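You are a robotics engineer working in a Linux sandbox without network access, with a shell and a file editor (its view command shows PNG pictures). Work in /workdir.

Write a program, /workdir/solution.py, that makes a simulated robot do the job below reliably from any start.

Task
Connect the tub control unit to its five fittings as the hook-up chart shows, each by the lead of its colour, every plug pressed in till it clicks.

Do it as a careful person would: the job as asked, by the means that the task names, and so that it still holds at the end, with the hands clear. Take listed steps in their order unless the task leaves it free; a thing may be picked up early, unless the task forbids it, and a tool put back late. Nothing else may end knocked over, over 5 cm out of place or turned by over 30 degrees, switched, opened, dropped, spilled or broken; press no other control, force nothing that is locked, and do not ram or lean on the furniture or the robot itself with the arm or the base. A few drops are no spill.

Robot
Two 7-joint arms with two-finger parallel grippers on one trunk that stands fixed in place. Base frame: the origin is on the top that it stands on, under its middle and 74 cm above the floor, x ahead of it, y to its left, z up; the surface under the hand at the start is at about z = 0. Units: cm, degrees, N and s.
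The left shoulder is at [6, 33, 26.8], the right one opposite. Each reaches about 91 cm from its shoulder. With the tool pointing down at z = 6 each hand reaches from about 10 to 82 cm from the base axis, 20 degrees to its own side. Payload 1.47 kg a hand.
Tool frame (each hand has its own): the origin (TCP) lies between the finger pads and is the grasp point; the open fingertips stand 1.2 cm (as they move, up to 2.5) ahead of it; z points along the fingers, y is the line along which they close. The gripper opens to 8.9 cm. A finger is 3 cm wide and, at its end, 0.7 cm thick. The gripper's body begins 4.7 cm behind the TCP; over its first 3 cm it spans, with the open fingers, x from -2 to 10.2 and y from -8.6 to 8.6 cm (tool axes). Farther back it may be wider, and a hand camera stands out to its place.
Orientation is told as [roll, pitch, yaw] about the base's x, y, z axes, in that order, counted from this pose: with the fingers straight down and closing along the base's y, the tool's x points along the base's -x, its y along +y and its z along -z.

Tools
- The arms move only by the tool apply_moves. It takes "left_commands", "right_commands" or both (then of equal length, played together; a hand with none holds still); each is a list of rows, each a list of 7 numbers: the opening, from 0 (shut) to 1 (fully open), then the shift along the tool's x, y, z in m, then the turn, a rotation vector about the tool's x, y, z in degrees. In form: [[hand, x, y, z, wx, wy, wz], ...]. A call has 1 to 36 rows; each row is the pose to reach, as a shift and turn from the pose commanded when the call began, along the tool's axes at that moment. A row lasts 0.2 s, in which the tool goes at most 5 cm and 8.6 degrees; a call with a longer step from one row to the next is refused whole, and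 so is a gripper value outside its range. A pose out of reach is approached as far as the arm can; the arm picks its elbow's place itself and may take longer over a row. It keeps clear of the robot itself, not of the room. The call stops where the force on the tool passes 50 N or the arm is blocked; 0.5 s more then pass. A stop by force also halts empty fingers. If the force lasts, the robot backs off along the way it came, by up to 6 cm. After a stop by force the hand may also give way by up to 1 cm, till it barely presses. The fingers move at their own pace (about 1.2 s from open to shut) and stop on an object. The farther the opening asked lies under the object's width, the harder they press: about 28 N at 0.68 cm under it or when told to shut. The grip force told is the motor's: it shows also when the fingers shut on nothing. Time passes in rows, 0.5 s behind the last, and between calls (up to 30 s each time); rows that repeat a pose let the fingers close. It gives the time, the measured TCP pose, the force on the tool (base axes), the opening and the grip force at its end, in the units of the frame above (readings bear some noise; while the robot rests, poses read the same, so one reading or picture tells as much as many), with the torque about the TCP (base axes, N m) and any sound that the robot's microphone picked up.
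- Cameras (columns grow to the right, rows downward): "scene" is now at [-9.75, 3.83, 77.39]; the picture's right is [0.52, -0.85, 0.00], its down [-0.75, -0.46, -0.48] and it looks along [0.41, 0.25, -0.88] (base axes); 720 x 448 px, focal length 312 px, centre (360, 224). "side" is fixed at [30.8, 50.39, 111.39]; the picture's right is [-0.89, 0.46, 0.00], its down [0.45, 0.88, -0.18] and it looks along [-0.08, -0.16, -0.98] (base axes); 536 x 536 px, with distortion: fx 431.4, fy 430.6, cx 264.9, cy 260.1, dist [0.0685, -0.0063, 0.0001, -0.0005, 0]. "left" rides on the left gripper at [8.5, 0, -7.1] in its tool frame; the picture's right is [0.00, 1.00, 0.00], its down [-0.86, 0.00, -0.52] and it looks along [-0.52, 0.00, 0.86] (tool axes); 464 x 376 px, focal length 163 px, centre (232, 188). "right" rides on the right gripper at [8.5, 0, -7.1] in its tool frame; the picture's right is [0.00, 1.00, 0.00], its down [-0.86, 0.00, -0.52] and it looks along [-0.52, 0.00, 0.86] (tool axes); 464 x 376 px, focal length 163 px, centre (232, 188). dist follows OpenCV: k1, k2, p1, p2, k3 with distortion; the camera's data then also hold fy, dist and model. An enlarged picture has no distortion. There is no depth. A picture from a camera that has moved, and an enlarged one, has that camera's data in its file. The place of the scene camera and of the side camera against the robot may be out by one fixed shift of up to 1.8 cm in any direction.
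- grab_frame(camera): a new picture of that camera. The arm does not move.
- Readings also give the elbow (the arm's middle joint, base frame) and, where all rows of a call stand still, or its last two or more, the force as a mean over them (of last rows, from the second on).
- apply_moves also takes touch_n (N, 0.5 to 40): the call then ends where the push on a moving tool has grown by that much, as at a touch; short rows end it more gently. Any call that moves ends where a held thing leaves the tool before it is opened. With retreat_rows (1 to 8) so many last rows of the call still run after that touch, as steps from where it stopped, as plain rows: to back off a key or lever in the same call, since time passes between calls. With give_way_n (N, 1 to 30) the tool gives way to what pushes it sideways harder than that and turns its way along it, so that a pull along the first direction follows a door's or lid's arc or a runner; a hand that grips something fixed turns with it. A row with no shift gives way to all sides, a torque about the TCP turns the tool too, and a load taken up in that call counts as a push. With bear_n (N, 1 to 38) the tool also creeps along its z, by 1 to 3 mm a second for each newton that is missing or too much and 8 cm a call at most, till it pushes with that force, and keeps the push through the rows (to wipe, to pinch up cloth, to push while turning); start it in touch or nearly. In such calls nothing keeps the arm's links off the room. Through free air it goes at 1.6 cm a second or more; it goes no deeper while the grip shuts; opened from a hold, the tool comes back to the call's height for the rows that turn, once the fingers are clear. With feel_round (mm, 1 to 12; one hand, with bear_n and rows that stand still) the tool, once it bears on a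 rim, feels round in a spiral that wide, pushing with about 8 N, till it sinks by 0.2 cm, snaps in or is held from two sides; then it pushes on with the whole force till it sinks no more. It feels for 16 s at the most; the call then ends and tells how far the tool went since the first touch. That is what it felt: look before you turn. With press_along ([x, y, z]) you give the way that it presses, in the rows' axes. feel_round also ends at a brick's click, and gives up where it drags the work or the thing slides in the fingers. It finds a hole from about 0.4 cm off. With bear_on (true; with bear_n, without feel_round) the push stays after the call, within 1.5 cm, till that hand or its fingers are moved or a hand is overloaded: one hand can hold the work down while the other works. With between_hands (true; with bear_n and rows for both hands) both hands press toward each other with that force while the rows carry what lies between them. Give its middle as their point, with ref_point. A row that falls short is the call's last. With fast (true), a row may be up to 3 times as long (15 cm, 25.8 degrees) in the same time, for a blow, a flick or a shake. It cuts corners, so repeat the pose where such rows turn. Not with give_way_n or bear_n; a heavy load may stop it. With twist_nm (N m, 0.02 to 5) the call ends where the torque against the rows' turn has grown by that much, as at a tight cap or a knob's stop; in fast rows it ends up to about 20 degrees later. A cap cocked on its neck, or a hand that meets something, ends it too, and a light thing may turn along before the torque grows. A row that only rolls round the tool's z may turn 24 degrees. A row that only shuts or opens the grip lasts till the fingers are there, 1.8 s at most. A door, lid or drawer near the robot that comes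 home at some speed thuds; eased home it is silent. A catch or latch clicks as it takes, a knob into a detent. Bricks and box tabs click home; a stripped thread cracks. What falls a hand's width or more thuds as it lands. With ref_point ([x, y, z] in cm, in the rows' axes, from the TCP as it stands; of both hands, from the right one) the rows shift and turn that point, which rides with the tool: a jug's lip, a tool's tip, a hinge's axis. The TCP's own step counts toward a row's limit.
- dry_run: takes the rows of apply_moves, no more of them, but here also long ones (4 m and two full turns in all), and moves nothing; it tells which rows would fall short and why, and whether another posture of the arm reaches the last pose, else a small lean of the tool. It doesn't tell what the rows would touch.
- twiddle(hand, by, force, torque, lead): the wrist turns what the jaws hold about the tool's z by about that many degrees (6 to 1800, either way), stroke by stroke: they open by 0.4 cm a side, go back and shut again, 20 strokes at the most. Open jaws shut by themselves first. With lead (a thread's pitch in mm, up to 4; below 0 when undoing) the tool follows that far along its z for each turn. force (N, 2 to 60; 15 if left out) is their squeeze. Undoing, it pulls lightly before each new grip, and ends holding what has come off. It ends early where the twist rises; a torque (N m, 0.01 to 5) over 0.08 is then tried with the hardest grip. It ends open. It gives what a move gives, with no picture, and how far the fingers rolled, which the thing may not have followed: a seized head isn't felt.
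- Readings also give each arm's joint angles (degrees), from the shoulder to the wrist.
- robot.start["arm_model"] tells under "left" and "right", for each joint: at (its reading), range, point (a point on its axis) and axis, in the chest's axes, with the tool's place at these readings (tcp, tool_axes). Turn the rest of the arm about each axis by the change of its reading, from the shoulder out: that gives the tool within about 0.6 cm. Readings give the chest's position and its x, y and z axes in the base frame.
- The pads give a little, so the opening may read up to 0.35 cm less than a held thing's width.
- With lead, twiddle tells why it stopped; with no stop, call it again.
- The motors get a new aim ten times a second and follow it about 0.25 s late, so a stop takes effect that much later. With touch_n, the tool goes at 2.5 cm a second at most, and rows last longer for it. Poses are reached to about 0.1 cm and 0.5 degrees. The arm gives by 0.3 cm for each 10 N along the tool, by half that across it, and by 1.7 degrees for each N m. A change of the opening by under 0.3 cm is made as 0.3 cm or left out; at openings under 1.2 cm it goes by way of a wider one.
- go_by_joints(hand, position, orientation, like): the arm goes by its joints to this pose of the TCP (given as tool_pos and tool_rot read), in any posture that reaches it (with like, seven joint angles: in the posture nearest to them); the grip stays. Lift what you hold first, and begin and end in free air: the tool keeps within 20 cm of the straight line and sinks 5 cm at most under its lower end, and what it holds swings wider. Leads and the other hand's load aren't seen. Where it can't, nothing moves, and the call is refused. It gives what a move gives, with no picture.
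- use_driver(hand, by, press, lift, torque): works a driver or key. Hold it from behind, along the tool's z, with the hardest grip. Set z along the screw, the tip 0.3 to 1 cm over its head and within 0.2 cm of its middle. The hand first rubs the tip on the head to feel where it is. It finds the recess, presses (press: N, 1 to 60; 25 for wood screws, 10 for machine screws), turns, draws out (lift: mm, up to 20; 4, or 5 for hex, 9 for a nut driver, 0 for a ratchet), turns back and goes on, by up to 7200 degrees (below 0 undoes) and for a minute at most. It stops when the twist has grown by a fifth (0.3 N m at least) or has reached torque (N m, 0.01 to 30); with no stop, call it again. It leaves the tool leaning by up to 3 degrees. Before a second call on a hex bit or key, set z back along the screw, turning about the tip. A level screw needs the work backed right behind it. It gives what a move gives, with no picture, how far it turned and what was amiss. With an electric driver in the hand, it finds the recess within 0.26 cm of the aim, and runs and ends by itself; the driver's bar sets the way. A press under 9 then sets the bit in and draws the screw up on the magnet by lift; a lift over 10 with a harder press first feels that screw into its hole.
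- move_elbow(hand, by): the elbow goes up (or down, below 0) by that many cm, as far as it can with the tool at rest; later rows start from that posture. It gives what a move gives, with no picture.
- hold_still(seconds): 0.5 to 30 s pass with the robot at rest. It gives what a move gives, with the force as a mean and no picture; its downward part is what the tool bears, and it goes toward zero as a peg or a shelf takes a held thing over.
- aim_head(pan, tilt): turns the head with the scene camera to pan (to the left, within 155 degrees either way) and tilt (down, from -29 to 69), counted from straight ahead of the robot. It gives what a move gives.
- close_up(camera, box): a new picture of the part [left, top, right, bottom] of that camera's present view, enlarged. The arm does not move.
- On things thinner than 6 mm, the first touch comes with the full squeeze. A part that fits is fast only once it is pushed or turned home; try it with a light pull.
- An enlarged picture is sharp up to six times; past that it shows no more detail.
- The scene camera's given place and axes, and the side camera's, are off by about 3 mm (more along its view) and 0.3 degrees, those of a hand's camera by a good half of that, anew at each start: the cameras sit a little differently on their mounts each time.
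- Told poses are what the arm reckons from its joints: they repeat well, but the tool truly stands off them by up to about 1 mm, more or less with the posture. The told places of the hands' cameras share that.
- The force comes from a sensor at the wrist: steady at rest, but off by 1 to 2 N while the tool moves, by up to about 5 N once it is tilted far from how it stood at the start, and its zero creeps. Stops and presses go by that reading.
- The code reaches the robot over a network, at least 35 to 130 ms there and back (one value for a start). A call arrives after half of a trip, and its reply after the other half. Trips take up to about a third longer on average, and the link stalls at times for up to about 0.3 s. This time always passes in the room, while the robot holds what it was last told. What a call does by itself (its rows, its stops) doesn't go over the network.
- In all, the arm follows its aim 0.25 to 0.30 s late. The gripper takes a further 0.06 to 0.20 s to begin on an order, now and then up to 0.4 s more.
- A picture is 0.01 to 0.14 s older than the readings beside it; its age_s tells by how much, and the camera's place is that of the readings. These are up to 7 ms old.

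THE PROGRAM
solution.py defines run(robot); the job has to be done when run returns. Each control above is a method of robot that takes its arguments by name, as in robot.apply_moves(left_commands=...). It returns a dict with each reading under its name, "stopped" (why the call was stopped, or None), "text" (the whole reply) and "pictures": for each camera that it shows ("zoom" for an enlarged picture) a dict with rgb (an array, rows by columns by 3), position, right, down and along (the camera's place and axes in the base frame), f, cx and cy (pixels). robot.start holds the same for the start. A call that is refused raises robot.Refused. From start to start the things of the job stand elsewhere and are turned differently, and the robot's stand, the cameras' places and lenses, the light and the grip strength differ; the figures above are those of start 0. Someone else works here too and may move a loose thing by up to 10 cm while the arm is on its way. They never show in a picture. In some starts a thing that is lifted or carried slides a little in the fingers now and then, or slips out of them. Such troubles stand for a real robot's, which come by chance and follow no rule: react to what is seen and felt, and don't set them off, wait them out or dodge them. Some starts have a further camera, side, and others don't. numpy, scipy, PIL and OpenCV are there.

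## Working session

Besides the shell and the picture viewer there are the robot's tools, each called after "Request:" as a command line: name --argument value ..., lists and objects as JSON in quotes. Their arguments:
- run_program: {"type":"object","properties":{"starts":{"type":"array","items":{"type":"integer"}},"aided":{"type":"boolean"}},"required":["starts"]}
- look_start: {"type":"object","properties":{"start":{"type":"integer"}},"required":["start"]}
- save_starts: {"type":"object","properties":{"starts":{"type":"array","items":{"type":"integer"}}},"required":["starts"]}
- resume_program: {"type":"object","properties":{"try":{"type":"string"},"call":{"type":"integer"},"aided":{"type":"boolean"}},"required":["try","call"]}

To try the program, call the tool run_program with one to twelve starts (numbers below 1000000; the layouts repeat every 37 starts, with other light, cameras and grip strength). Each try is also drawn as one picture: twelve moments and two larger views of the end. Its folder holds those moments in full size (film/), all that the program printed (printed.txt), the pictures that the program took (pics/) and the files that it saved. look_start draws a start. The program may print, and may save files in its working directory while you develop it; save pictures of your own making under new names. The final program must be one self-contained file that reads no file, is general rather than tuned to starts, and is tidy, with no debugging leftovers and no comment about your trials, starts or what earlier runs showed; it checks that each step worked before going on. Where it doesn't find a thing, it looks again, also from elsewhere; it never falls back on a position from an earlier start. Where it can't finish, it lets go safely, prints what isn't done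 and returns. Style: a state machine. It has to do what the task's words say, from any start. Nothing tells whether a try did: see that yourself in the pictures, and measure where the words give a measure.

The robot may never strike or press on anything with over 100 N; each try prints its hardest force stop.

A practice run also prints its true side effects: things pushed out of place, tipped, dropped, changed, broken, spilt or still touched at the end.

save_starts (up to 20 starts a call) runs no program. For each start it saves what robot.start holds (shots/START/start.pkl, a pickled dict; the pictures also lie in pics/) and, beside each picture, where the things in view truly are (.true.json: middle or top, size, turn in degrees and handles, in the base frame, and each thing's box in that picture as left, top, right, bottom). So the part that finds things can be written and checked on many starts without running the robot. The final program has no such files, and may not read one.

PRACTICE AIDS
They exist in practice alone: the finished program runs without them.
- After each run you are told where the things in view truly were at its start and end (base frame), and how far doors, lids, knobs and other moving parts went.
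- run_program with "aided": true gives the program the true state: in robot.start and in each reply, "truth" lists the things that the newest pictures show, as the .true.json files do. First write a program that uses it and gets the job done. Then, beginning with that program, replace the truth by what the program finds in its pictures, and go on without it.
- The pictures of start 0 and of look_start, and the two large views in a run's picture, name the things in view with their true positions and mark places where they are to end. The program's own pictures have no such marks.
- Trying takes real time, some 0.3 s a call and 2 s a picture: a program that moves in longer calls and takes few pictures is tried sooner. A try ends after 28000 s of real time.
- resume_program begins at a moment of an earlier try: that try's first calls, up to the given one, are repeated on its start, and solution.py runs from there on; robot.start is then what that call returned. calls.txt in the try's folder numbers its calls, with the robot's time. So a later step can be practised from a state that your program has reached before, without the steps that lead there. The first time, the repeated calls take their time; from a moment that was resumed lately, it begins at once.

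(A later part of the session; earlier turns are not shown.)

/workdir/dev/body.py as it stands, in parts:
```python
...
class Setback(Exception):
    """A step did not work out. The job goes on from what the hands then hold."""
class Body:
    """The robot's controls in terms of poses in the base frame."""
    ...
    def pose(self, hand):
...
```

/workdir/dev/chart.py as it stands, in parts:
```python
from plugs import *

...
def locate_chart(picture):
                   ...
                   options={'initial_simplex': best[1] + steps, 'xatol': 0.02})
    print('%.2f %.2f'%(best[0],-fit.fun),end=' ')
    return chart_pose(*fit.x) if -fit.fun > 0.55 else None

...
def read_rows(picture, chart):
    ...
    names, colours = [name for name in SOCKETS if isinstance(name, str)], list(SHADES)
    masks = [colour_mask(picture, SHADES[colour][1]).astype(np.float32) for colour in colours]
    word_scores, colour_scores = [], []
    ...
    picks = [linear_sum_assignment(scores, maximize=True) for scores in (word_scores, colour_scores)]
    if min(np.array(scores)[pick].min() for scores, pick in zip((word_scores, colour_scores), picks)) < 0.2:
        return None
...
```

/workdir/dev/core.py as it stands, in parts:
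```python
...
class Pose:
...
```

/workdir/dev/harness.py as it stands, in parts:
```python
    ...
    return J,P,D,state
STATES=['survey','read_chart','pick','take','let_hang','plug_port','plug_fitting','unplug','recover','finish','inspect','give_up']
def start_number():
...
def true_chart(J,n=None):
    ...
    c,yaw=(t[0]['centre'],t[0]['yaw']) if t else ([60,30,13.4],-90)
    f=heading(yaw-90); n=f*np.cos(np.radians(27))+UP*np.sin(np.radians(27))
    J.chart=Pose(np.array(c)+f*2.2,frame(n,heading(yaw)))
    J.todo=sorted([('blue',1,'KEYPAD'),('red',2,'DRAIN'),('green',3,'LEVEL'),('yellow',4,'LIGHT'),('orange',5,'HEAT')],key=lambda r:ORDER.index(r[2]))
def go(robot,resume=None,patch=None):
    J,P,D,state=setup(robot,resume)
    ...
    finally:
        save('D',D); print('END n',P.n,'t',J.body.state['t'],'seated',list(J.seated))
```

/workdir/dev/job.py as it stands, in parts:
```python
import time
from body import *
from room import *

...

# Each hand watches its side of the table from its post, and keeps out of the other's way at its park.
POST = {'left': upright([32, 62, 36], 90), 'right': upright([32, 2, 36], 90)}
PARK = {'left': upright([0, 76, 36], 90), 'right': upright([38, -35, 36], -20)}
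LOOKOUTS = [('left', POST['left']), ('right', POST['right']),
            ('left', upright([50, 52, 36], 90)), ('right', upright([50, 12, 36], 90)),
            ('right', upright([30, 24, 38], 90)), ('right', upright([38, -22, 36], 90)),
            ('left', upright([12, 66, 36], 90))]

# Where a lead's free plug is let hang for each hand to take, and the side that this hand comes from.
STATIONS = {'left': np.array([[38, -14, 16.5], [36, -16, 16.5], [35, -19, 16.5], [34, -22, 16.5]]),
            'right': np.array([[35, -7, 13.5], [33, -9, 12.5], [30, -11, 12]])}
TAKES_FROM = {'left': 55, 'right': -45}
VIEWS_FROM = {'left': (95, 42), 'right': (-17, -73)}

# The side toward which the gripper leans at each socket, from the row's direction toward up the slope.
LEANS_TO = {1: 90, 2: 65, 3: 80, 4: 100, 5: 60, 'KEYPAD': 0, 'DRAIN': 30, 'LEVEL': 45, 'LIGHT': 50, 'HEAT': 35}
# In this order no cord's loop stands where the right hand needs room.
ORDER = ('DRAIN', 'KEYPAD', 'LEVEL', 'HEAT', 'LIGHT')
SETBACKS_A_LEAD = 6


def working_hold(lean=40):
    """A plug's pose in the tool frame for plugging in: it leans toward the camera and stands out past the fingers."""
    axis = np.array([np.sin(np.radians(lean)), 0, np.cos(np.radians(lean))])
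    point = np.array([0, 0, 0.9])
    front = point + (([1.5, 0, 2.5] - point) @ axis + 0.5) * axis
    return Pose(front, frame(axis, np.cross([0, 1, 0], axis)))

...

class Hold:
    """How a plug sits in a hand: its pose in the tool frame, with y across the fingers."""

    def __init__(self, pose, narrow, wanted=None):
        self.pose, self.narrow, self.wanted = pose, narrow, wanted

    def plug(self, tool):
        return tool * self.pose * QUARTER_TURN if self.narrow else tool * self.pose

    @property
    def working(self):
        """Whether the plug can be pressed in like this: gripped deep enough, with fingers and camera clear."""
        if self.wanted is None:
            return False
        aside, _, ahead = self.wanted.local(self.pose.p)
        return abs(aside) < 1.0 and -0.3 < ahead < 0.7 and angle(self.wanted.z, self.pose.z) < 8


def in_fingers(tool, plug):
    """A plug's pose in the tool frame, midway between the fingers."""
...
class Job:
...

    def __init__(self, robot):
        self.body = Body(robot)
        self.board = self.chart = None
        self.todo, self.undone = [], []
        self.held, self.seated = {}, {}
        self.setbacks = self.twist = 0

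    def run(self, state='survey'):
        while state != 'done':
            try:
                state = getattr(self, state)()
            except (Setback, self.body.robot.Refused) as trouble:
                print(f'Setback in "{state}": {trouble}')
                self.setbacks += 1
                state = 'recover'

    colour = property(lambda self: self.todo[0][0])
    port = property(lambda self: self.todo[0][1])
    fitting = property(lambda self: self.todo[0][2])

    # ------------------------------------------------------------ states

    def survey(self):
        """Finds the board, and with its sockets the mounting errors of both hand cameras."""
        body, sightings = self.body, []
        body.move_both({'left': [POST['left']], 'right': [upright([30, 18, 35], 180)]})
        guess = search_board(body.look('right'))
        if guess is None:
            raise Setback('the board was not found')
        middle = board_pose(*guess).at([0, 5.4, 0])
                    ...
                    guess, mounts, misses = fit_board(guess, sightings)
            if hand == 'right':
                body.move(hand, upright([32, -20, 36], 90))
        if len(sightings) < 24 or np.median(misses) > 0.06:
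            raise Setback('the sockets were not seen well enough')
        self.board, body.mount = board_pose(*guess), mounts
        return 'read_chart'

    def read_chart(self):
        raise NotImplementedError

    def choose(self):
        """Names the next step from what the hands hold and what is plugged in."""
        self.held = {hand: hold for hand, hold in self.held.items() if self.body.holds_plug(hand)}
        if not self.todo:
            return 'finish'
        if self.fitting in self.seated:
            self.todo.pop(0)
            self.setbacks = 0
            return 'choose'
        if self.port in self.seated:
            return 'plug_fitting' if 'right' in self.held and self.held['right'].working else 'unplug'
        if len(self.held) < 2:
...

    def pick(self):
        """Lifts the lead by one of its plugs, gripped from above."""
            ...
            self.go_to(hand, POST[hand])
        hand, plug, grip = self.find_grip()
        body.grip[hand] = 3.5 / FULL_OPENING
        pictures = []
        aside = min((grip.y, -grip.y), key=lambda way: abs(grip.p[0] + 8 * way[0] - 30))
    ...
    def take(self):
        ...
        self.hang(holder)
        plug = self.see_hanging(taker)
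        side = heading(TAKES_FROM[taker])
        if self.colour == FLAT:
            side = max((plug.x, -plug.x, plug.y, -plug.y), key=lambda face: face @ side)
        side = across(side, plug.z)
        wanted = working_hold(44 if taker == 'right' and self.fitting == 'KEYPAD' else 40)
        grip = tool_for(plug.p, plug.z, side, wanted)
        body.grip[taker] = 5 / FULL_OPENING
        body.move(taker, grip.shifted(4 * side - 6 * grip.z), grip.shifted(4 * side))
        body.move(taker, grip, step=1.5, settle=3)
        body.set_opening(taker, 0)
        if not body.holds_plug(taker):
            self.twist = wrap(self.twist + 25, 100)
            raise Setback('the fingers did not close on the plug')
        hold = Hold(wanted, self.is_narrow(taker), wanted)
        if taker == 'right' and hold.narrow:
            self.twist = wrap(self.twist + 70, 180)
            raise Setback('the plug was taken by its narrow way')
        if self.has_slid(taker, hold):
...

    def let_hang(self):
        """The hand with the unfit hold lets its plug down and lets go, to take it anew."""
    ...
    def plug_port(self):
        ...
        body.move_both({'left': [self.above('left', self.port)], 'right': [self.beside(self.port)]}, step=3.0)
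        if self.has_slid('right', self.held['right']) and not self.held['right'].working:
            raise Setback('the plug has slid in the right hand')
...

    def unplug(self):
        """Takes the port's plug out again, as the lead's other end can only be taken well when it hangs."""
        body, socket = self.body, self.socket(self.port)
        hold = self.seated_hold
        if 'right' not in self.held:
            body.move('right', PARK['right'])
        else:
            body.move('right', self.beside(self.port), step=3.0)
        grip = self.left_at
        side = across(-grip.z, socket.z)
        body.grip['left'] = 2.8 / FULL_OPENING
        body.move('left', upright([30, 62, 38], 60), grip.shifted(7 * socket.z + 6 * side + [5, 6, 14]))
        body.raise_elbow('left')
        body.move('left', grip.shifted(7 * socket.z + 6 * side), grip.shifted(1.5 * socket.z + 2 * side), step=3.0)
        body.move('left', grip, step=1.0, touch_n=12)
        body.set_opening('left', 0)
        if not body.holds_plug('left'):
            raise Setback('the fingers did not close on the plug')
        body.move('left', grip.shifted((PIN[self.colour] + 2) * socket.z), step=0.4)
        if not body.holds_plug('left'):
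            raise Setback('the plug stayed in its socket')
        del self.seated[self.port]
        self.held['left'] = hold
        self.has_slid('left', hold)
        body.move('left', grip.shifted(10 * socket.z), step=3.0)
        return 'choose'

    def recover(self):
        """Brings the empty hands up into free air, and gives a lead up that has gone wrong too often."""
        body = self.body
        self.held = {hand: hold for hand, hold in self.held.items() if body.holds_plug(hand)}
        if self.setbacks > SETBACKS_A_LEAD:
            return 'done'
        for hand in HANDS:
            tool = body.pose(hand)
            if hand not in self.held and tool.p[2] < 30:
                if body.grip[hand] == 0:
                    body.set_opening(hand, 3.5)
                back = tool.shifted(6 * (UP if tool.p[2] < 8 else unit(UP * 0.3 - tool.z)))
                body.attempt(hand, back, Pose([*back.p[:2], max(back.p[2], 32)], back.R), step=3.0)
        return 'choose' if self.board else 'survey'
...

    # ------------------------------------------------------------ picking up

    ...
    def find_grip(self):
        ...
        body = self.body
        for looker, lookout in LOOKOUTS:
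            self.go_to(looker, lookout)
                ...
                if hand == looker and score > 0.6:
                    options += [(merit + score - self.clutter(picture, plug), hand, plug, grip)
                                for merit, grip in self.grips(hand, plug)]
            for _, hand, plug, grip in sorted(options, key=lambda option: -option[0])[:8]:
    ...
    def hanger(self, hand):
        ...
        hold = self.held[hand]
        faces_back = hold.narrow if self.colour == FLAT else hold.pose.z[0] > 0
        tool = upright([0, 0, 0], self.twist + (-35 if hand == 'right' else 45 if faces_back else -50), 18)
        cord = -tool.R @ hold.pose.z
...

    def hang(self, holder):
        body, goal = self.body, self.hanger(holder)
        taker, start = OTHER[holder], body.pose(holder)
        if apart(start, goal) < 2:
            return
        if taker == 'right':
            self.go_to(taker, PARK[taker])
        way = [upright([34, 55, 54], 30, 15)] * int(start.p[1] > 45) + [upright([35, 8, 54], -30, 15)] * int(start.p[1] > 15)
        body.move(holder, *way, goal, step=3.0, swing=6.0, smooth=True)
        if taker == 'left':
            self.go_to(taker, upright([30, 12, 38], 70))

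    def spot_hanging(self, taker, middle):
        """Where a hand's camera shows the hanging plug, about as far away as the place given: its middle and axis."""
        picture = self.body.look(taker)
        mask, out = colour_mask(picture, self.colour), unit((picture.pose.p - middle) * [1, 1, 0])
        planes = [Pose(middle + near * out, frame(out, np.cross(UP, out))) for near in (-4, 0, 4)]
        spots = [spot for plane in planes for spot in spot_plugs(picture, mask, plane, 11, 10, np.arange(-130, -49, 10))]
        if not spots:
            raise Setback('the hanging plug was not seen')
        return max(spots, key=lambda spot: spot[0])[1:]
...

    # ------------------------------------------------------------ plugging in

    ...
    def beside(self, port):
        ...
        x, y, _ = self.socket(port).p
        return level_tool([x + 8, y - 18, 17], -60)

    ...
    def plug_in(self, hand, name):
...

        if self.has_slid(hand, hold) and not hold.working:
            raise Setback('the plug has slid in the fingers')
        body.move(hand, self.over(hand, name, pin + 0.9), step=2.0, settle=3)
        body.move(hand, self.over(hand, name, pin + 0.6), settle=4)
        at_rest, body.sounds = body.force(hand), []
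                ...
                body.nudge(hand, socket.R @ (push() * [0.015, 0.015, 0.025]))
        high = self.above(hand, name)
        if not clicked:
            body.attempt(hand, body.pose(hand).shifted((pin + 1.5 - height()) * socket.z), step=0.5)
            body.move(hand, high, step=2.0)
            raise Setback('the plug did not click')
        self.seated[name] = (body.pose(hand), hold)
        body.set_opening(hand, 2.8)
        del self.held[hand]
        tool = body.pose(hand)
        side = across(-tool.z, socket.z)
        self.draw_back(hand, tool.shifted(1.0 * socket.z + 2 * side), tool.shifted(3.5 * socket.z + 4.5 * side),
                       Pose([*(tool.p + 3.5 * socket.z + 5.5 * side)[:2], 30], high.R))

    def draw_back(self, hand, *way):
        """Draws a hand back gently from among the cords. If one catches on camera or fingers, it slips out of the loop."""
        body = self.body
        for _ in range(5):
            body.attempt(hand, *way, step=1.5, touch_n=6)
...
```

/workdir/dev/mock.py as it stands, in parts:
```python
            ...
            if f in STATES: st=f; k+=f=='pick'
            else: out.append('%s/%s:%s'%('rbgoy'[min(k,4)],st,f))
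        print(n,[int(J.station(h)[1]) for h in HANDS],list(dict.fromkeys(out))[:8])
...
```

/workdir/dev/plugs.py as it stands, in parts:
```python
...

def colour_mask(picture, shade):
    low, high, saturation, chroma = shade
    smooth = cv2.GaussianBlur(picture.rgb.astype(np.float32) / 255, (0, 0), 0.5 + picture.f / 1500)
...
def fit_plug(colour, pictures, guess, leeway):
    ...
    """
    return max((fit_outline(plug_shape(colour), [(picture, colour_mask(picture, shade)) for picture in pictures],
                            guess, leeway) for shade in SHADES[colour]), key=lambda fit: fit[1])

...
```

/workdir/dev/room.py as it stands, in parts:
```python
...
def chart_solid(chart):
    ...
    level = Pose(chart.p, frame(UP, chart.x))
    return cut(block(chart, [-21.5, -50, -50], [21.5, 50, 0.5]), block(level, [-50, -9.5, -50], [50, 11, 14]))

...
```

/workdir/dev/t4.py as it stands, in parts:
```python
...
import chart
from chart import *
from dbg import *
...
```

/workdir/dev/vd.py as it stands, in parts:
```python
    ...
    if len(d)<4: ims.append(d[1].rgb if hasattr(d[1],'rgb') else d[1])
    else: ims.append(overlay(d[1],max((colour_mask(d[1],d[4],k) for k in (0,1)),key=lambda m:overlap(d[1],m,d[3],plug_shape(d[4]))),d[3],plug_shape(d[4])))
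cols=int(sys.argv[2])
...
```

```bash
cd /workdir; python3 - <<'E'
import sys
sys.path.insert(0,'dev')
from ed import Ed
Ed('plugs.py').rep('''def colour_mask(picture, shade):
    low, high, saturation, chroma = shade''','''def colour_mask(picture, colour, shade=0):
    low, high, saturation, chroma = SHADES[colour][shade]''').rep('''[(picture, colour_mask(picture, shade)) for picture in pictures],
                            guess, leeway) for shade in SHADES[colour]), key=lambda fit: fit[1])''','''[(picture, colour_mask(picture, colour, shade)) for picture in pictures],
                            guess, leeway) for shade in range(len(SHADES[colour]))), key=lambda fit: fit[1])''').save()
Ed('chart.py').rep("colour_mask(picture, SHADES[colour][1])","colour_mask(picture, colour, 1)").rep("    print('%.2f %.2f'%(best[0],-fit.fun),end=' ')\n","").rep("picks)) < 0.2","picks)) < 0.4").save()
Ed('vd.py').rep("for k in (0,1)","for k in range(len(SHADES[d[4]]))").save()
Ed('room.py').rep("from plugs import *","from chart import *").rep("[-50, -9.5, -50], [50, 11, 14]","[-50, -8.7, -50], [50, 10, 13.3]").save()
Ed('harness.py').between("    f=heading(yaw-90); n=f","    J.todo=sorted","    J.chart=chart_pose(*(np.array(c)+heading(yaw-90)*0.65)[:2],yaw)\n").save()

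e=Ed('job.py')
e.between("# Each hand watches","def working_hold",'''# Each hand watches its side of the table from its post, and keeps out of the other's way at its park.
POST = {'left': upright([32, 62, 36], 90), 'right': upright([32, 2, 36], 90)}
PARK = {'left': upright([0, 76, 36], 90), 'right': upright([38, -35, 36], -20)}
BOARD_LOOKOUTS = (upright([30, 18, 35], 180), upright([36, 22, 42], 180), upright([28, 10, 40], 90))
CHART_LOOKOUTS = [viewpoint(lens, target, [1, 0, 0]) for lens, target in (
    ([35, 33, 55], [60, 30, 23]), ([30, 24, 52], [60, 18, 20]), ([30, 42, 52], [60, 42, 20]))]
LEAD_LOOKOUTS = [('left', POST['left']), ('right', POST['right']),
                 ('left', upright([50, 52, 36], 90)), ('right', upright([50, 12, 36], 90)),
                 ('right', upright([30, 24, 38], 90)), ('right', upright([38, -22, 36], 90)),
                 ('left', upright([12, 66, 36], 90))]

# Where a lead's free plug is let hang for each hand to take, where that hand waits, and the side that it comes from.
STATIONS = {'left': np.array([[38, -14, 16.5], [36, -16, 16.5], [35, -19, 16.5], [34, -22, 16.5]]),
            'right': np.array([[35, -7, 13.5], [33, -9, 12.5], [30, -11, 12]])}
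WAITS = {'left': upright([30, 12, 38], 70), 'right': PARK['right']}
TAKES_FROM = {'left': 55, 'right': -45}
VIEWS_FROM = {'left': (95, 42), 'right': (-17, -73)}

# The side toward which the gripper leans at each socket, from the row's direction toward up the slope.
LEANS_TO = {1: 90, 2: 65, 3: 80, 4: 100, 5: 60, 'KEYPAD': 0, 'DRAIN': 30, 'LEVEL': 80, 'LIGHT': 75, 'HEAT': 35}
# In this order no plug stands where a hand needs room, and no cord sags over a port that a long pin has to reach.
ORDER = ('DRAIN', 'KEYPAD', 'HEAT', 'LEVEL', 'LIGHT')
SETBACKS_A_LEAD = 10
MOST_STEPS = 500


''')
e.between("class Hold:","def in_fingers",'''class Hold:
    """How a plug sits in a hand: its pose in the tool frame, with y across the fingers."""

    def __init__(self, pose, narrow, meant_to_work=False):
        self.pose, self.narrow = pose, narrow
        self.tries_left = 2 if meant_to_work else 0

    def plug(self, tool):
        return tool * self.pose * QUARTER_TURN if self.narrow else tool * self.pose

    @property
    def working(self):
        """Whether the plug can be pressed in like this: gripped deep enough, with fingers and camera clear."""
        aside, _, ahead = WORKING_HOLD.local(middle_of(self.pose)) + UP * BODY / 2
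        lean = np.degrees(np.arctan2(self.pose.z[0], self.pose.z[2]))
        return self.tries_left > 0 and abs(aside) < 1.0 and -0.3 < ahead < 0.8 and 20 < lean < 47


''')
e.between("    def __init__(self, robot):\n        self.body","    colour = property",'''    def __init__(self, robot):
        self.body = Body(robot)
        self.board = self.chart = None
        self.rows, self.todo = [], []       # the chart's rows (colour, port, fitting): all, and those still to do
        self.held = {}                      # hand: its hold on a plug of the present lead
        self.seated = {}                    # socket: the tool pose and the hold with which its plug clicked in
        self.tried_grips = []
        self.setbacks = self.twist = 0

    def run(self, state='survey'):
        for _ in range(MOST_STEPS):
            try:
                state = getattr(self, state)()
            except (Setback, self.body.robot.Refused) as trouble:
                print(f'Setback in "{state}": {trouble}')
                self.setbacks += 1
                state = 'give_up' if state == 'recover' and self.setbacks > SETBACKS_A_LEAD else 'recover'
            if state == 'done':
                break
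        self.report()

    def report(self):
        undone = [row for row in self.rows if not {*row[1:]} <= {*self.seated}]
        for colour, port, fitting in undone:
            print(f'Not done: the {colour} lead from port {port} to {fitting}.')
        if not undone:
            print('All five leads are plugged in.' if self.rows else 'Not done: the board or the chart was not made out.')

''')
e.rep("'right': [upright([30, 18, 35], 180)]})","'right': [BOARD_LOOKOUTS[self.setbacks % 3]]})")
e.rep('''        self.board, body.mount = board_pose(*guess), mounts
''','''        self.board, body.mount, self.setbacks = board_pose(*guess), mounts, 0
''')
e.between("    def read_chart","    def choose",'''    def read_chart(self):
        """Finds the chart, and reads which lead goes from which port to which fitting."""
        self.body.move('left', CHART_LOOKOUTS[self.setbacks % 3], settle=3)
        chart = locate_chart(self.body.look('left'))
        if chart is None:
            raise Setback('the chart was not found')
        rows = read_rows(self.body.look_at('left', grid(chart, 20, 10, 10), 2), chart)
        if rows is None:
            raise Setback('the chart could not be read')
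        self.chart, self.rows, self.setbacks = chart, rows, 0
        self.todo = sorted(rows, key=lambda row: ORDER.index(row[2]))
        return 'choose'

''')
e.rep('''            self.todo.pop(0)
            self.setbacks = 0
            return 'choose'
''','''            return 'next_lead'
''')
e.rep('''    def pick(self):''','''    def next_lead(self):
        self.todo.pop(0)
        self.tried_grips, self.setbacks, self.twist = [], 0, 0
        return 'choose'

    def pick(self):''')
e.rep('''        hand, plug, grip = self.find_grip()
''','''        hand, plug, grip = self.find_grip()
        self.tried_grips.append(grip)
''')
e.between("        plug = self.see_hanging(taker)\n","    def let_hang",'''        plug = self.see_hanging(taker)
        wanted = working_hold(44 if taker == 'right' and self.fitting == 'KEYPAD' else 40)
        body.grip[taker] = 5 / FULL_OPENING
        *near, grip = self.way_to_take(taker, plug, wanted)
        body.move(taker, *near)
        body.move(taker, grip, step=1.5, settle=3)
        body.set_opening(taker, 0)
        hold = Hold(wanted, self.is_narrow(taker), True)
        if not body.holds_plug(taker):
            raise self.turned(25, 'the fingers did not close on the plug')
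        if taker == 'right' and hold.narrow:
            raise self.turned(70, 'the plug was taken by its narrow way')
        if not self.check_hold(taker, hold):
            raise self.turned(25, 'the plug does not sit right in the fingers')
        self.held[taker], self.twist = hold, 0
        return 'choose'

''')
e.rep('''        if self.has_slid('right', self.held['right']) and not self.held['right'].working:''','''        if not self.check_hold('right', self.held['right']):''')
e.between("    def unplug(self)","    # ------------------------------------------------------------ picking up",'''    def unplug(self):
        """Takes the port's plug out again, as the lead's other end can only be taken well when it hangs."""
        body, socket = self.body, self.socket(self.port)
        grip, hold = self.seated[self.port]
        if 'right' in self.held:
            tool, beside = body.pose('right'), self.beside(self.port)
            body.move('right', *(Pose([*pose.p[:2], 24], pose.R) for pose in (tool, beside)), beside, step=3.0)
        else:
            self.go_to('right', PARK['right'])
        self.go_to('left', POST['left'])
        *near, high = self.way_out(grip, socket, self.line_up(socket.p[1])['left'][0])
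        body.grip['left'] = 2.8 / FULL_OPENING
        body.move('left', upright([32, 50, 40], 30), high)
        body.raise_elbow('left')
        body.move('left', near[1].shifted(5 * UP), near[1], step=2.5)
        body.attempt('left', near[0], grip.shifted(0.1 * socket.z), step=1.0, touch_n=10)
        body.set_opening('left', 0)
        if not body.holds_plug('left') or apart(body.pose('left'), grip) > 1.0:
            raise Setback('the fingers did not close on the plug')
        body.attempt('left', grip.shifted((PIN[self.colour] + 2.5) * socket.z), step=0.3)
        if not body.holds_plug('left'):
            raise Setback('the plug stayed in its socket')
        del self.seated[self.port]
        self.held['left'] = Hold(hold.pose, hold.narrow, True)
        body.move('left', self.above('left', self.port), step=2.0)
        self.check_hold('left', self.held['left'])
        return 'choose'

    def recover(self):
        """Brings the empty hands into free air. A lead that goes wrong time and again is laid down and begun anew."""
        self.held = {hand: hold for hand, hold in self.held.items() if self.body.holds_plug(hand)}
        for hand in HANDS:
            if hand not in self.held:
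                self.withdraw(hand)
        if self.setbacks >= SETBACKS_A_LEAD:
            return 'give_up'
        if self.setbacks == SETBACKS_A_LEAD // 2:
            self.lay_down()
        return 'choose' if self.chart else 'read_chart' if self.board else 'survey'

    def give_up(self):
        self.lay_down()
        return 'next_lead' if self.todo else 'done'

    def finish(self):
        for hand in HANDS:
            self.go_to(hand, POST[hand])
        return 'done'

    # ------------------------------------------------------------ getting clear

    def withdraw(self, hand):
        """Takes an empty hand away from the hanging lead, or up from the table or the board."""
        body, tool = self.body, self.body.pose(hand)
        if body.grip[hand] == 0:
            body.set_opening(hand, 3.5)
        if OTHER[hand] in self.held and tool.p[1] < 0 and tool.p[2] > 8:
            if np.linalg.norm(tool.p - self.station(hand)) < 10:
                body.attempt(hand, tool.shifted(8 * unit(tool.x * [1, 1, 0]) + 3 * UP), step=3.0)
        elif tool.p[2] < 25:
            back = tool.shifted(-4 * tool.z)
            self.draw_back(hand, back, Pose([*back.p[:2], 30], back.R))

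    def lay_down(self):
        """Lowers what the hands hold to the table, and lets go."""
        body = self.body
        if len(self.held) == 2:
            if body.pose('left').p[1] > 15:
                body.follow(self.line_up(self.socket(self.port).p[1]), step=3.0)
            body.follow(self.line_up(7), step=3.0)
            del self.held['left']
            body.set_opening('left', 5)
            body.attempt('left', WAITS['left'])
        for hand in list(self.held):
            if self.port in self.seated:
                high = self.beside(self.port).shifted(5 * UP)
                low = high.shifted([-2, 0, -19])
            else:
                self.hang(hand)
                high = body.pose(hand)
                low = upright([28, -14, 4], figures_of(high)[5])
            del self.held[hand]
            body.attempt(hand, high, low.shifted(6 * UP), step=3.0)
            body.attempt(hand, low, step=1.0, touch_n=4)
            self.withdraw(hand)

''')
e.rep("for looker, lookout in LOOKOUTS:","for looker, lookout in LEAD_LOOKOUTS:")
e.rep('''                    options += [(merit + score - self.clutter(picture, plug), hand, plug, grip)
                                for merit, grip in self.grips(hand, plug)]''','''                    score -= self.clutter(picture, plug)
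                    options += [(score + merit - sum(1 / (0.5 + apart(grip, old) / 5) for old in self.tried_grips),
                                 hand, plug, grip) for merit, grip in self.grips(hand, plug)]''')
e.rep('''        faces_back = hold.narrow if self.colour == FLAT else hold.pose.z[0] > 0
        tool = upright([0, 0, 0], self.twist + (-35 if hand == 'right' else 45 if faces_back else -50), 18)''','''        if hand == 'right':
            side = -35
        elif self.colour == FLAT:
            side = 45 if hold.narrow else -50
        else:
            side = 25 if hold.pose.z[0] > 0 else -50
        tool = upright([0, 0, 0], side + self.twist, 18)''')
e.between("    def hang(self, holder)","    def spot_hanging",'''    def hang(self, holder):
        """Brings the lead to the station, high over the board, while the other hand keeps away."""
        body, goal = self.body, self.hanger(holder)
        taker, start = OTHER[holder], body.pose(holder)
        if apart(start, goal) < 2:
            return
        self.go_to(taker, WAITS[taker] if taker == 'right' or body.pose(taker).p[1] < 8 else POST[taker])
        way = [Pose([33, start.p[1], 48], start.R)] * int(start.p[2] < 35 and start.p[1] > 0)
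        way += [upright([34, 55, 54], 30, 15)] * int(start.p[1] > 45) + [upright([35, 8, 54], -30, 15)] * int(start.p[1] > 15)
        body.move(holder, *way, goal, step=3.0, swing=6.0, smooth=True)
        self.go_to(taker, WAITS[taker])

    def turned(self, degrees, trouble):
        """A setback after which the lead is hung up turned a little differently."""
        self.twist = wrap(self.twist + degrees, 150)
        return Setback(trouble)

''')
e.rep('''        mask, out = colour_mask(picture, self.colour), unit((picture.pose.p - middle) * [1, 1, 0])
''','''        out = unit((picture.pose.p - middle) * [1, 1, 0])
        masks = [colour_mask(picture, self.colour, shade) for shade in range(len(SHADES[self.colour]))]
''')
e.rep('''        spots = [spot for plane in planes for spot in spot_plugs(picture, mask, plane, 11, 10, np.arange(-130, -49, 10))]
        if not spots:
            raise Setback('the hanging plug was not seen')''','''        spots = [spot for plane in planes for mask in masks
                 for spot in spot_plugs(picture, mask, plane, 11, 10, np.arange(-130, -49, 10))]
        if not spots:
            raise self.turned(25, 'the hanging plug was not seen')''')
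e.between("            self.twist = wrap(self.twist + 25, 100)\n            raise Setback('the hanging plug was not seen well","    # ------------------------------------------------------------ plugging in",'''            raise self.turned(25, 'the hanging plug was not seen well enough')
        return plug

    def way_to_take(self, taker, plug, wanted):
        """The poses by which a hand comes to the hanging plug.

        It avoids the side to which the tip points: the cord bends back over that side, and the gripper would push it.
        """
        usual = TAKES_FROM[taker]
        sides = [plug.x, -plug.x, plug.y, -plug.y] if self.colour == FLAT else [
            across(heading(usual + off), plug.z) for off in range(-45, 46, 15)]
        sides = [side for side in sides if abs(wrap(bearing(side) - usual)) < 58]
        for side in sorted(sides, key=lambda side: (wrap(bearing(side) - usual) / 45) ** 2 + max(14 * side[2] - 1, 0) ** 2):
            if side[2] > 0.2 and self.twist == 0 and (self.colour != FLAT or taker == 'left'):
                break
            grip = tool_for(plug.p, plug.z, side, wanted)
            way = [grip.shifted(4 * side - 6 * grip.z), grip.shifted(4 * side), grip]
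            if self.body.can_reach(taker, *way):
                return way
        raise self.turned(45 * np.sign(wrap(bearing(plug.z) - usual)), 'the plug hangs awkwardly')

    def check_hold(self, hand, hold, doubtful=False):
        """Corrects a hold by what the hand's camera shows, and tells whether it will do for plugging in.

        One view tells well how far the plug has slid along itself, but its depth and its lean only roughly.
        """
        tool = self.body.pose(hand)
        expected = hold.plug(tool)
        picture = self.body.look_at(hand, expected.at([[0, 0, 2.5], [0, 0, -5.5]]), 10)
        leeway = [0.01, 0.8, 0.8, 8, 0.1, 0.1] if hold.narrow else [0.8, 0.01, 0.8, 0.1, 8, 0.1]
        fits = [fit_plug(self.colour, [picture], expected.shifted(ahead * expected.z), leeway) for ahead in (0, -1, 1)]
        plug, quality = max(fits, key=lambda fit: fit[1] - apart(fit[0], expected) / 60)
        seen = in_fingers(tool, plug)
        aside, _, ahead = hold.pose.local(middle_of(seen)) + UP * BODY / 2
        if quality < 0.6 or not self.body.holds_plug(hand):
            hold.tries_left = 0
        elif doubtful or abs(aside) > 0.85 or angle(seen.z, hold.pose.z) > 14:
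            hold.pose = seen
        elif abs(ahead) > 0.25:
            hold.pose = hold.pose.shifted(ahead * hold.pose.z)
        return hold.working

''')
e.rep("return level_tool([x + 8, y - 18, 17], -60)","return level_tool([x, y - 16, 19], -60)")
e.rep('''        if self.has_slid(hand, hold) and not hold.working:
            raise Setback('the plug has slid in the fingers')
        body.move(hand, self.over(hand, name, pin + 0.9), step=2.0, settle=3)
''','''        if not self.check_hold(hand, hold):
            raise Setback('the plug has slid in the fingers')
        # A sweep to and fro just over the socket sheds any cord that has got under the plug.
        hover = self.over(hand, name, pin + 0.9)
        side = across(-hover.z, socket.z)
        body.attempt(hand, hover.shifted(2.2 * side), hover.shifted(-1.2 * side), step=1.5)
        body.move(hand, hover, settle=3)
''')
e.between("        high = self.above(hand, name)\n        if not clicked","    def draw_back",'''        high = self.above(hand, name)
        if not clicked:
            body.attempt(hand, body.pose(hand).shifted((pin + 1.5 - height()) * socket.z), step=0.5)
            body.move(hand, high, step=2.0)
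            hold.tries_left -= 1
            self.check_hold(hand, hold, doubtful=True)
            raise Setback('the plug did not click')
        self.seated[name] = (body.pose(hand), self.held.pop(hand))
        body.set_opening(hand, 2.8)
        *near, _ = self.way_out(body.pose(hand), socket, high)
        self.draw_back(hand, *near, Pose([*near[-1].p[:2], 30], high.R))

    def way_out(self, tool, socket, high):
        side = across(-tool.z, socket.z)
        return tool.shifted(1.0 * socket.z + 2 * side), tool.shifted(3.5 * socket.z + 4.5 * side), high

''')
e.save()
E
grep -n "wanted\|has_slid" dev/job.py
```

```text
214:        wanted = working_hold(44 if taker == 'right' and self.fitting == 'KEYPAD' else 40)
216:        *near, grip = self.way_to_take(taker, plug, wanted)
220:        hold = Hold(wanted, self.is_narrow(taker), True)
521:    def way_to_take(self, taker, plug, wanted):
533:            grip = tool_for(plug.p, plug.z, side, wanted)
```

```bash
cd /workdir; python3 - <<'E'
import sys
sys.path.insert(0,'dev')
from ed import Ed
e=Ed('job.py')
e.rep("import time\n","import time\nfrom contextlib import suppress\n")
e.rep('''        *near, _ = self.way_out(body.pose(hand), socket, high)
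        self.draw_back(hand, *near, Pose([*near[-1].p[:2], 30], high.R))

    def way_out(self, tool, socket, high):
        side = across(-tool.z, socket.z)
        return tool.shifted(1.0 * socket.z + 2 * side), tool.shifted(3.5 * socket.z + 4.5 * side), high
''','''        near, clear = way_out(body.pose(hand), socket)
        self.draw_back(hand, near, clear, Pose([*clear.p[:2], 30], high.R))
''')
e.rep('''class Hold:''','''def way_out(tool, socket):
    """Two poses by which open fingers leave a plug that stands in its socket."""
    side = across(-tool.z, socket.z)
    return tool.shifted(1.0 * socket.z + 2 * side), tool.shifted(3.5 * socket.z + 4.5 * side)


class Hold:''')
e.rep('''        *near, high = self.way_out(grip, socket, self.line_up(socket.p[1])['left'][0])
''','''        near, clear = way_out(grip, socket)
''')
e.rep('''upright([32, 50, 40], 30), high)''','''upright([32, 50, 40], 30), *self.line_up(socket.p[1])['left'])''')
e.rep('''near[1].shifted(5 * UP), near[1], step=2.5)
        body.attempt('left', near[0], grip''','''clear.shifted(6 * UP), clear, step=2.5)
        body.attempt('left', near, grip''')
e.rep('''                self.hang(hand)
                high = body.pose(hand)''','''                with suppress(Setback):
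                    self.hang(hand)
                high = body.pose(hand)''')
e.rep('''            body.attempt(hand, high, low.shifted(6 * UP), step=3.0)
            body.attempt(hand, low, step=1.0, touch_n=4)
''','''            body.attempt(hand, high, low, step=2.5, touch_n=6)
''')
e.save()
e=Ed('harness.py')
e.rep("STATES=['survey','read_chart','pick','take','let_hang','plug_port','plug_fitting','unplug','recover','finish','inspect','give_up']","STATES=['survey','read_chart','pick','take','let_hang','plug_port','plug_fitting','unplug','recover','finish','inspect','give_up']")
e.rep("    J.todo=sorted([(","    J.rows=J.todo=sorted([(").rep("ORDER.index(r[2]))","ORDER.index(r[2])); J.rows=list(J.rows)")
e.rep('''        save('D',D); print(''','''        seats(J,P); save('D',D); print(''')
e.rep("def go(robot",'''def seats(J,P):
    if not P.truth or J.board is None: return
    T=P.truth if isinstance(P.truth,list) else P.truth['things']; out=[]
    for colour,*names in J.rows:
        for name in names:
            S=Pose(board_pose(20.55,30,5.4,0).at([*SOCKETS[name],0]),J.board.R)
            d=[S.local(t['centre'])+[0,0,(PIN[colour]-4.2)/2] for t in T if t['name']==colour+' plug']
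            d=min(d,key=np.linalg.norm) if d else None
            out.append('%s %s'%(name,'?' if d is None else '%.2f'%d[2] if np.hypot(*d[:2])<0.5 else 'OUT'))
    print('   # seats',', '.join(out),file=P.log,flush=True)
    if sys._getframe(1).f_code.co_name=='go': print('seats',', '.join(out))
def go(robot''')
e.save()
Ed('mock.py').rep("'rbgoy'[min(k,4)]","'rbogy'[min(k,4)]").save()
E
python3 dev/mock.py 4 ogy 2>&1 | cut -c1-190 | awk '/^plug_|^pick/{p=1} /^take|^let_hang|^pick/{p=0} p||/^[a-zA-Z]/' | head -90
```

```text
pick orange 0
take orange 19
let_hang orange 40
take orange 58
plug_port orange 71
     | l [35  5 29] q[ 41   6 -14 102  27 103  40] | r [ 36 -14  29] q[ 36 -16 -25 126  30  85  61] span 23 end 19 tcps 17
     | l [35 19 29] q[ 16  -3  -4 112  17 107  26] | r [36  0 29] q[ 15  -6  12 119  42  77  69] span 19 end 19 tcps 20
     | l [18 21 18] q[ 31 -30  11 153   5  87   9] | r [21  5 22] q[ 39 -22  13 147  56  53  77] span 19 end 17 tcps 17
     | l [17 22 12] q[ 35 -39  18 167   6  72  18] span 21 end 21
     | l [18 21 12] q[ 34 -36  17 165   5  72  18] span 20 end 20
     | l [18 21 12] q[ 33 -36  17 165   5  71  18] span 20 end 20
     | l [19 21  9] q[ 31 -28  18 166   3  63  18] span 21 end 21
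     | l [22 19 30] q[ 29 -27  11 129   3 107   9] span 22 end 22
     | l [30 58 38] q[ -4 -30 -30 115 -14  91  29] span 22 end 22
     joints l [ 0. 76. 36.] [-98.  -8.   0. 104.  -0.  84.  -8.] 0.0
plug_fitting orange 102
     | r [27 11 23] q[ 38  -9  18 133  46  43  77] span 21 end 19
     | r [27 14 16] q[ 42   1  23 137  46  18  72] span 18 end 13
     | r [28 13 17] q[ 42  -1  22 138  47  20  70] span 14 end 14
     | r [28 13 16] q[ 42   0  22 138  47  19  70] span 14 end 14
     | r [29 13 14] q[ 41   5  22 137  52  16  63] span 14 end 13
     | r [30  9 30] q[ 34 -12  14 125  41  56  79]
     | r [36  8 37] q[36  7 20 85 -2 88 66]
pick green 123
take green 144
let_hang green 164
take green 182
plug_port green 195
     | l [35  5 29] q[ 41   6 -14 102  27 103  40] | r [ 36 -14  29] q[ 37 -16 -25 126  30  85  61] span 23 end 19 tcps 17
     | l [35 28 29] q[ 11  -4 -10 113  10 110  16] | r [36  9 29] q[ 21   3  18 110  42  70  77] span 19 end 19 tcps 20
     | l [18 30 18] q[  9 -44   4 161   2  91   2] | r [21 13 22] q[ 43  -7  18 134  56  45  82] span 19 end 17 tcps 17
     | l [17 30 12] q[ 12 -63   7 178   4  81   5] span 20 end 20
     | l [18 30 12] q[ 12 -59   7 175   3  79   5] span 20 end 20
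     | l [18 30 12] q[ 11 -58   7 176   3  78   5] span 20 end 20
     | l [19 30  9] q[ 10 -49   7 177   3  67   4] span 21 end 21
     | l [22 29 30] q[  8 -38   4 137   1 109   1] span 22 end 22
     | l [30 58 38] q[-18 -27 -21 115  -9  90  23] span 22 end 22
     joints l [ 0. 76. 36.] [-98.  -8.   0. 104.  -0.  84.  -8.] 0.0
plug_fitting green 226
     | r [27 19 24] q[43 25 18 87 20 78 65] span 21 end 20
     | r [27 21 16] q[50 25 16 96 10 60 68] span 18 end 14
     | r [28 21 17] q[49 26 16 95 10 61 67] span 15 end 15
     | r [28 21 17] q[49 26 16 95 10 61 67] span 15 end 15
     | r [29 21 14] q[49 29 15 95 10 58 65] span 14 end 14
     | r [32 20 30] q[43 33 17 64 17 93 67]
     | r [36  8 37] q[43  7 12 85 -1 88 65]
pick yellow 247
take yellow 268
let_hang yellow 294
take yellow 312
plug_port yellow 327
     | l [35  5 29] q[ 25   6   3 102  26 102  41] | r [ 36 -14  29] q[  2 -14   5 126  36  90  55] span 24 end 19 tcps 17
     | l [35 24 29] q[ 14  -4  -8 113  14 109  21] | r [36  4 29] q[ 19  -2  15 115  43  74  73] span 19 end 19 tcps 20
     | l [19 26 16] q[ 10 -42   1 163  12  84  16] | r [21  9 22] q[ 46 -14  11 141  56  47  80] span 19 end 18 tcps 18
     | l [18 25 10] q[ 13 -58   4 180  14  71  17] span 21 end 21
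     | l [19 26 10] q[ 12 -54   4 177  14  70  16] span 21 end 21
     | l [19 26 10] q[ 12 -53   4 178  14  69  16] span 21 end 21
     | l [19 26  9] q[ 12 -49   4 178  14  65  15] span 21 end 21
     | l [22 26 30] q[  8 -39  -1 138  10 107  18] span 22 end 22
     | l [30 58 38] q[-13 -28 -24 115 -11  90  25] span 22 end 22
     joints l [ 0. 76. 36.] [-98.  -8.   0. 104.  -0.  84.  -8.] 0.0
plug_fitting yellow 355
     | r [27 25 24] q[50 32 14 76 21 77 71] span 21 end 17
     | r [29 29 20] q[52 44 14 63 19 78 72] span 16 end 16
     | r [28 29 14] q[58 39 10 78 12 60 73] span 15 end 10
     | r [29 29 15] q[58 39 10 77 12 62 73] span 11 end 11
     | r [29 29 15] q[58 39 10 77 12 61 73] span 11 end 11
     | r [29 29 14] q[57 41 10 77 12 61 72] span 11 end 11
     | r [32 27 30] q[ 53  54  13  30  17 101  78] LIMIT j4 30
     | r [36  8 37] q[48  7  6 85 -1 88 64]
finish  376
     joints l [32. 62. 36.] [-48. -17.  -0. 113.  -0.  84.  42.] 0.0
     joints r [32.  2. 36.] [ 53.  -8.   0. 104.   0.  84. -37.] 0.0
Not done: the red lead from port 2 to DRAIN.
Not done: the blue lead from port 1 to KEYPAD.
```

```bash
cd /workdir; awk '/# \[.*plug_port green/{p=1} /plug_fitting/{p=0} p' runs/028_start4/log.txt | grep "apply_moves.* | l" | sed 's/.*| l/l/' | cut -c1-120 | sed -n 4,16p; sed -i "s/4: 100, 5: 60/4: 94, 5: 60/; s/hover.shifted(-1.2 \* side)/hover.shifted(-1.0 * side)/" dev/job.py; timeout 560 python3 dev/mock.py all 0 12 2>&1 | grep -v "^All five" | cut -c1-250
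```

```text
l n6 p[17.96, 29.9, 12.34] F[0.2, 0.5, -0.6] w1.48 q[23, -59, -6, 175, -6, 80, 14] 
l n5 p[18.04, 29.92, 12.06] F[-0.0, 0.4, -0.1] w1.48 q[22, -58, -6, 176, -6, 79, 14] 
l n15 p[18.82, 29.89, 10.38] F[0.3, 0.3, -1.9] w1.48 q[22, -53, -6, 176, -7, 73, 13] stopped in row 9 (left hand): the f
l n3 p[18.89, 29.89, 10.23] F[-3.7, 0.4, 3.2] w1.48 q[22, -52, -6, 176, -7, 72, 13] 
l n3 p[19.0, 29.88, 9.93] F[-2.3, 1.7, 2.4] w1.48 q[22, -52, -7, 177, -7, 71, 13] 
l n3 p[19.15, 29.89, 9.7] F[-6.4, 0.9, 7.3] w1.48 q[22, -51, -7, 176, -7, 70, 13] 
l n3 p[19.25, 29.93, 9.45] F[-7.6, 1.7, 11.1] w1.48 q[22, -50, -7, 177, -7, 69, 13] 
l n3 p[19.33, 29.92, 9.26] F[-6.4, 0.4, 9.9] w1.48 q[22, -49, -7, 177, -7, 68, 13] 
l n3 p[19.42, 29.92, 9.09] F[-6.3, 0.2, 10.0] w1.48 q[22, -49, -7, 177, -7, 68, 13] 
l n3 p[19.48, 29.9, 8.89] F[-5.3, 2.0, 10.5] w1.48 q[22, -48, -7, 177, -8, 67, 13] 
l n3 p[19.56, 29.91, 8.72] F[-6.5, 1.0, 10.2] w1.48 q[22, -48, -7, 177, -8, 66, 13] heard: snap
l n3 p[19.52, 29.92, 8.7] F[1.2, 0.1, 1.7] w1.48 q[21, -48, -7, 178, -8, 66, 13] 
l n2 p[19.38, 29.94, 8.6] F[0.0, 0.3, 0.3] w2.75 q[21, -49, -7, 178, -8, 66, 13] 
0 [-14, -7] ['r/plug_port:left j4 181', 'y/plug_fitting:right j4 30']
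1 [-19, -7] ['r/plug_port:left j4 181', 'y/plug_fitting:right j4 30']
2 [-16, -7] ['r/plug_port:left j4 181', 'y/plug_fitting:right j4 30']
3 [-14, -7] ['r/plug_port:left j4 181', 'y/plug_fitting:right j4 30']
4 [-16, -7] ['r/plug_port:left j4 181', 'y/plug_fitting:right j4 30']
5 [-14, -7] ['r/plug_port:left j4 181', 'o/pick:chart 2.0', 'y/plug_fitting:right j4 30']
6 [-16, -7] ['r/plug_port:left j4 181', 'y/plug_fitting:right j4 30']
7 [-14, -7] ['r/plug_port:left j4 181', 'y/plug_fitting:right j4 30']
8 [-14, -7] ['r/plug_port:left j4 181', 'y/plug_fitting:right j4 30']
9 [-16, -7] ['r/pick:chart 1.5', 'r/plug_port:left j4 181', 'y/plug_fitting:right j4 30']
10 [-14, -7] ['r/plug_port:left j4 181', 'y/plug_fitting:right j4 30']
11 [-14, -7] ['r/plug_port:left j4 181', 'y/plug_fitting:right j4 30']
```

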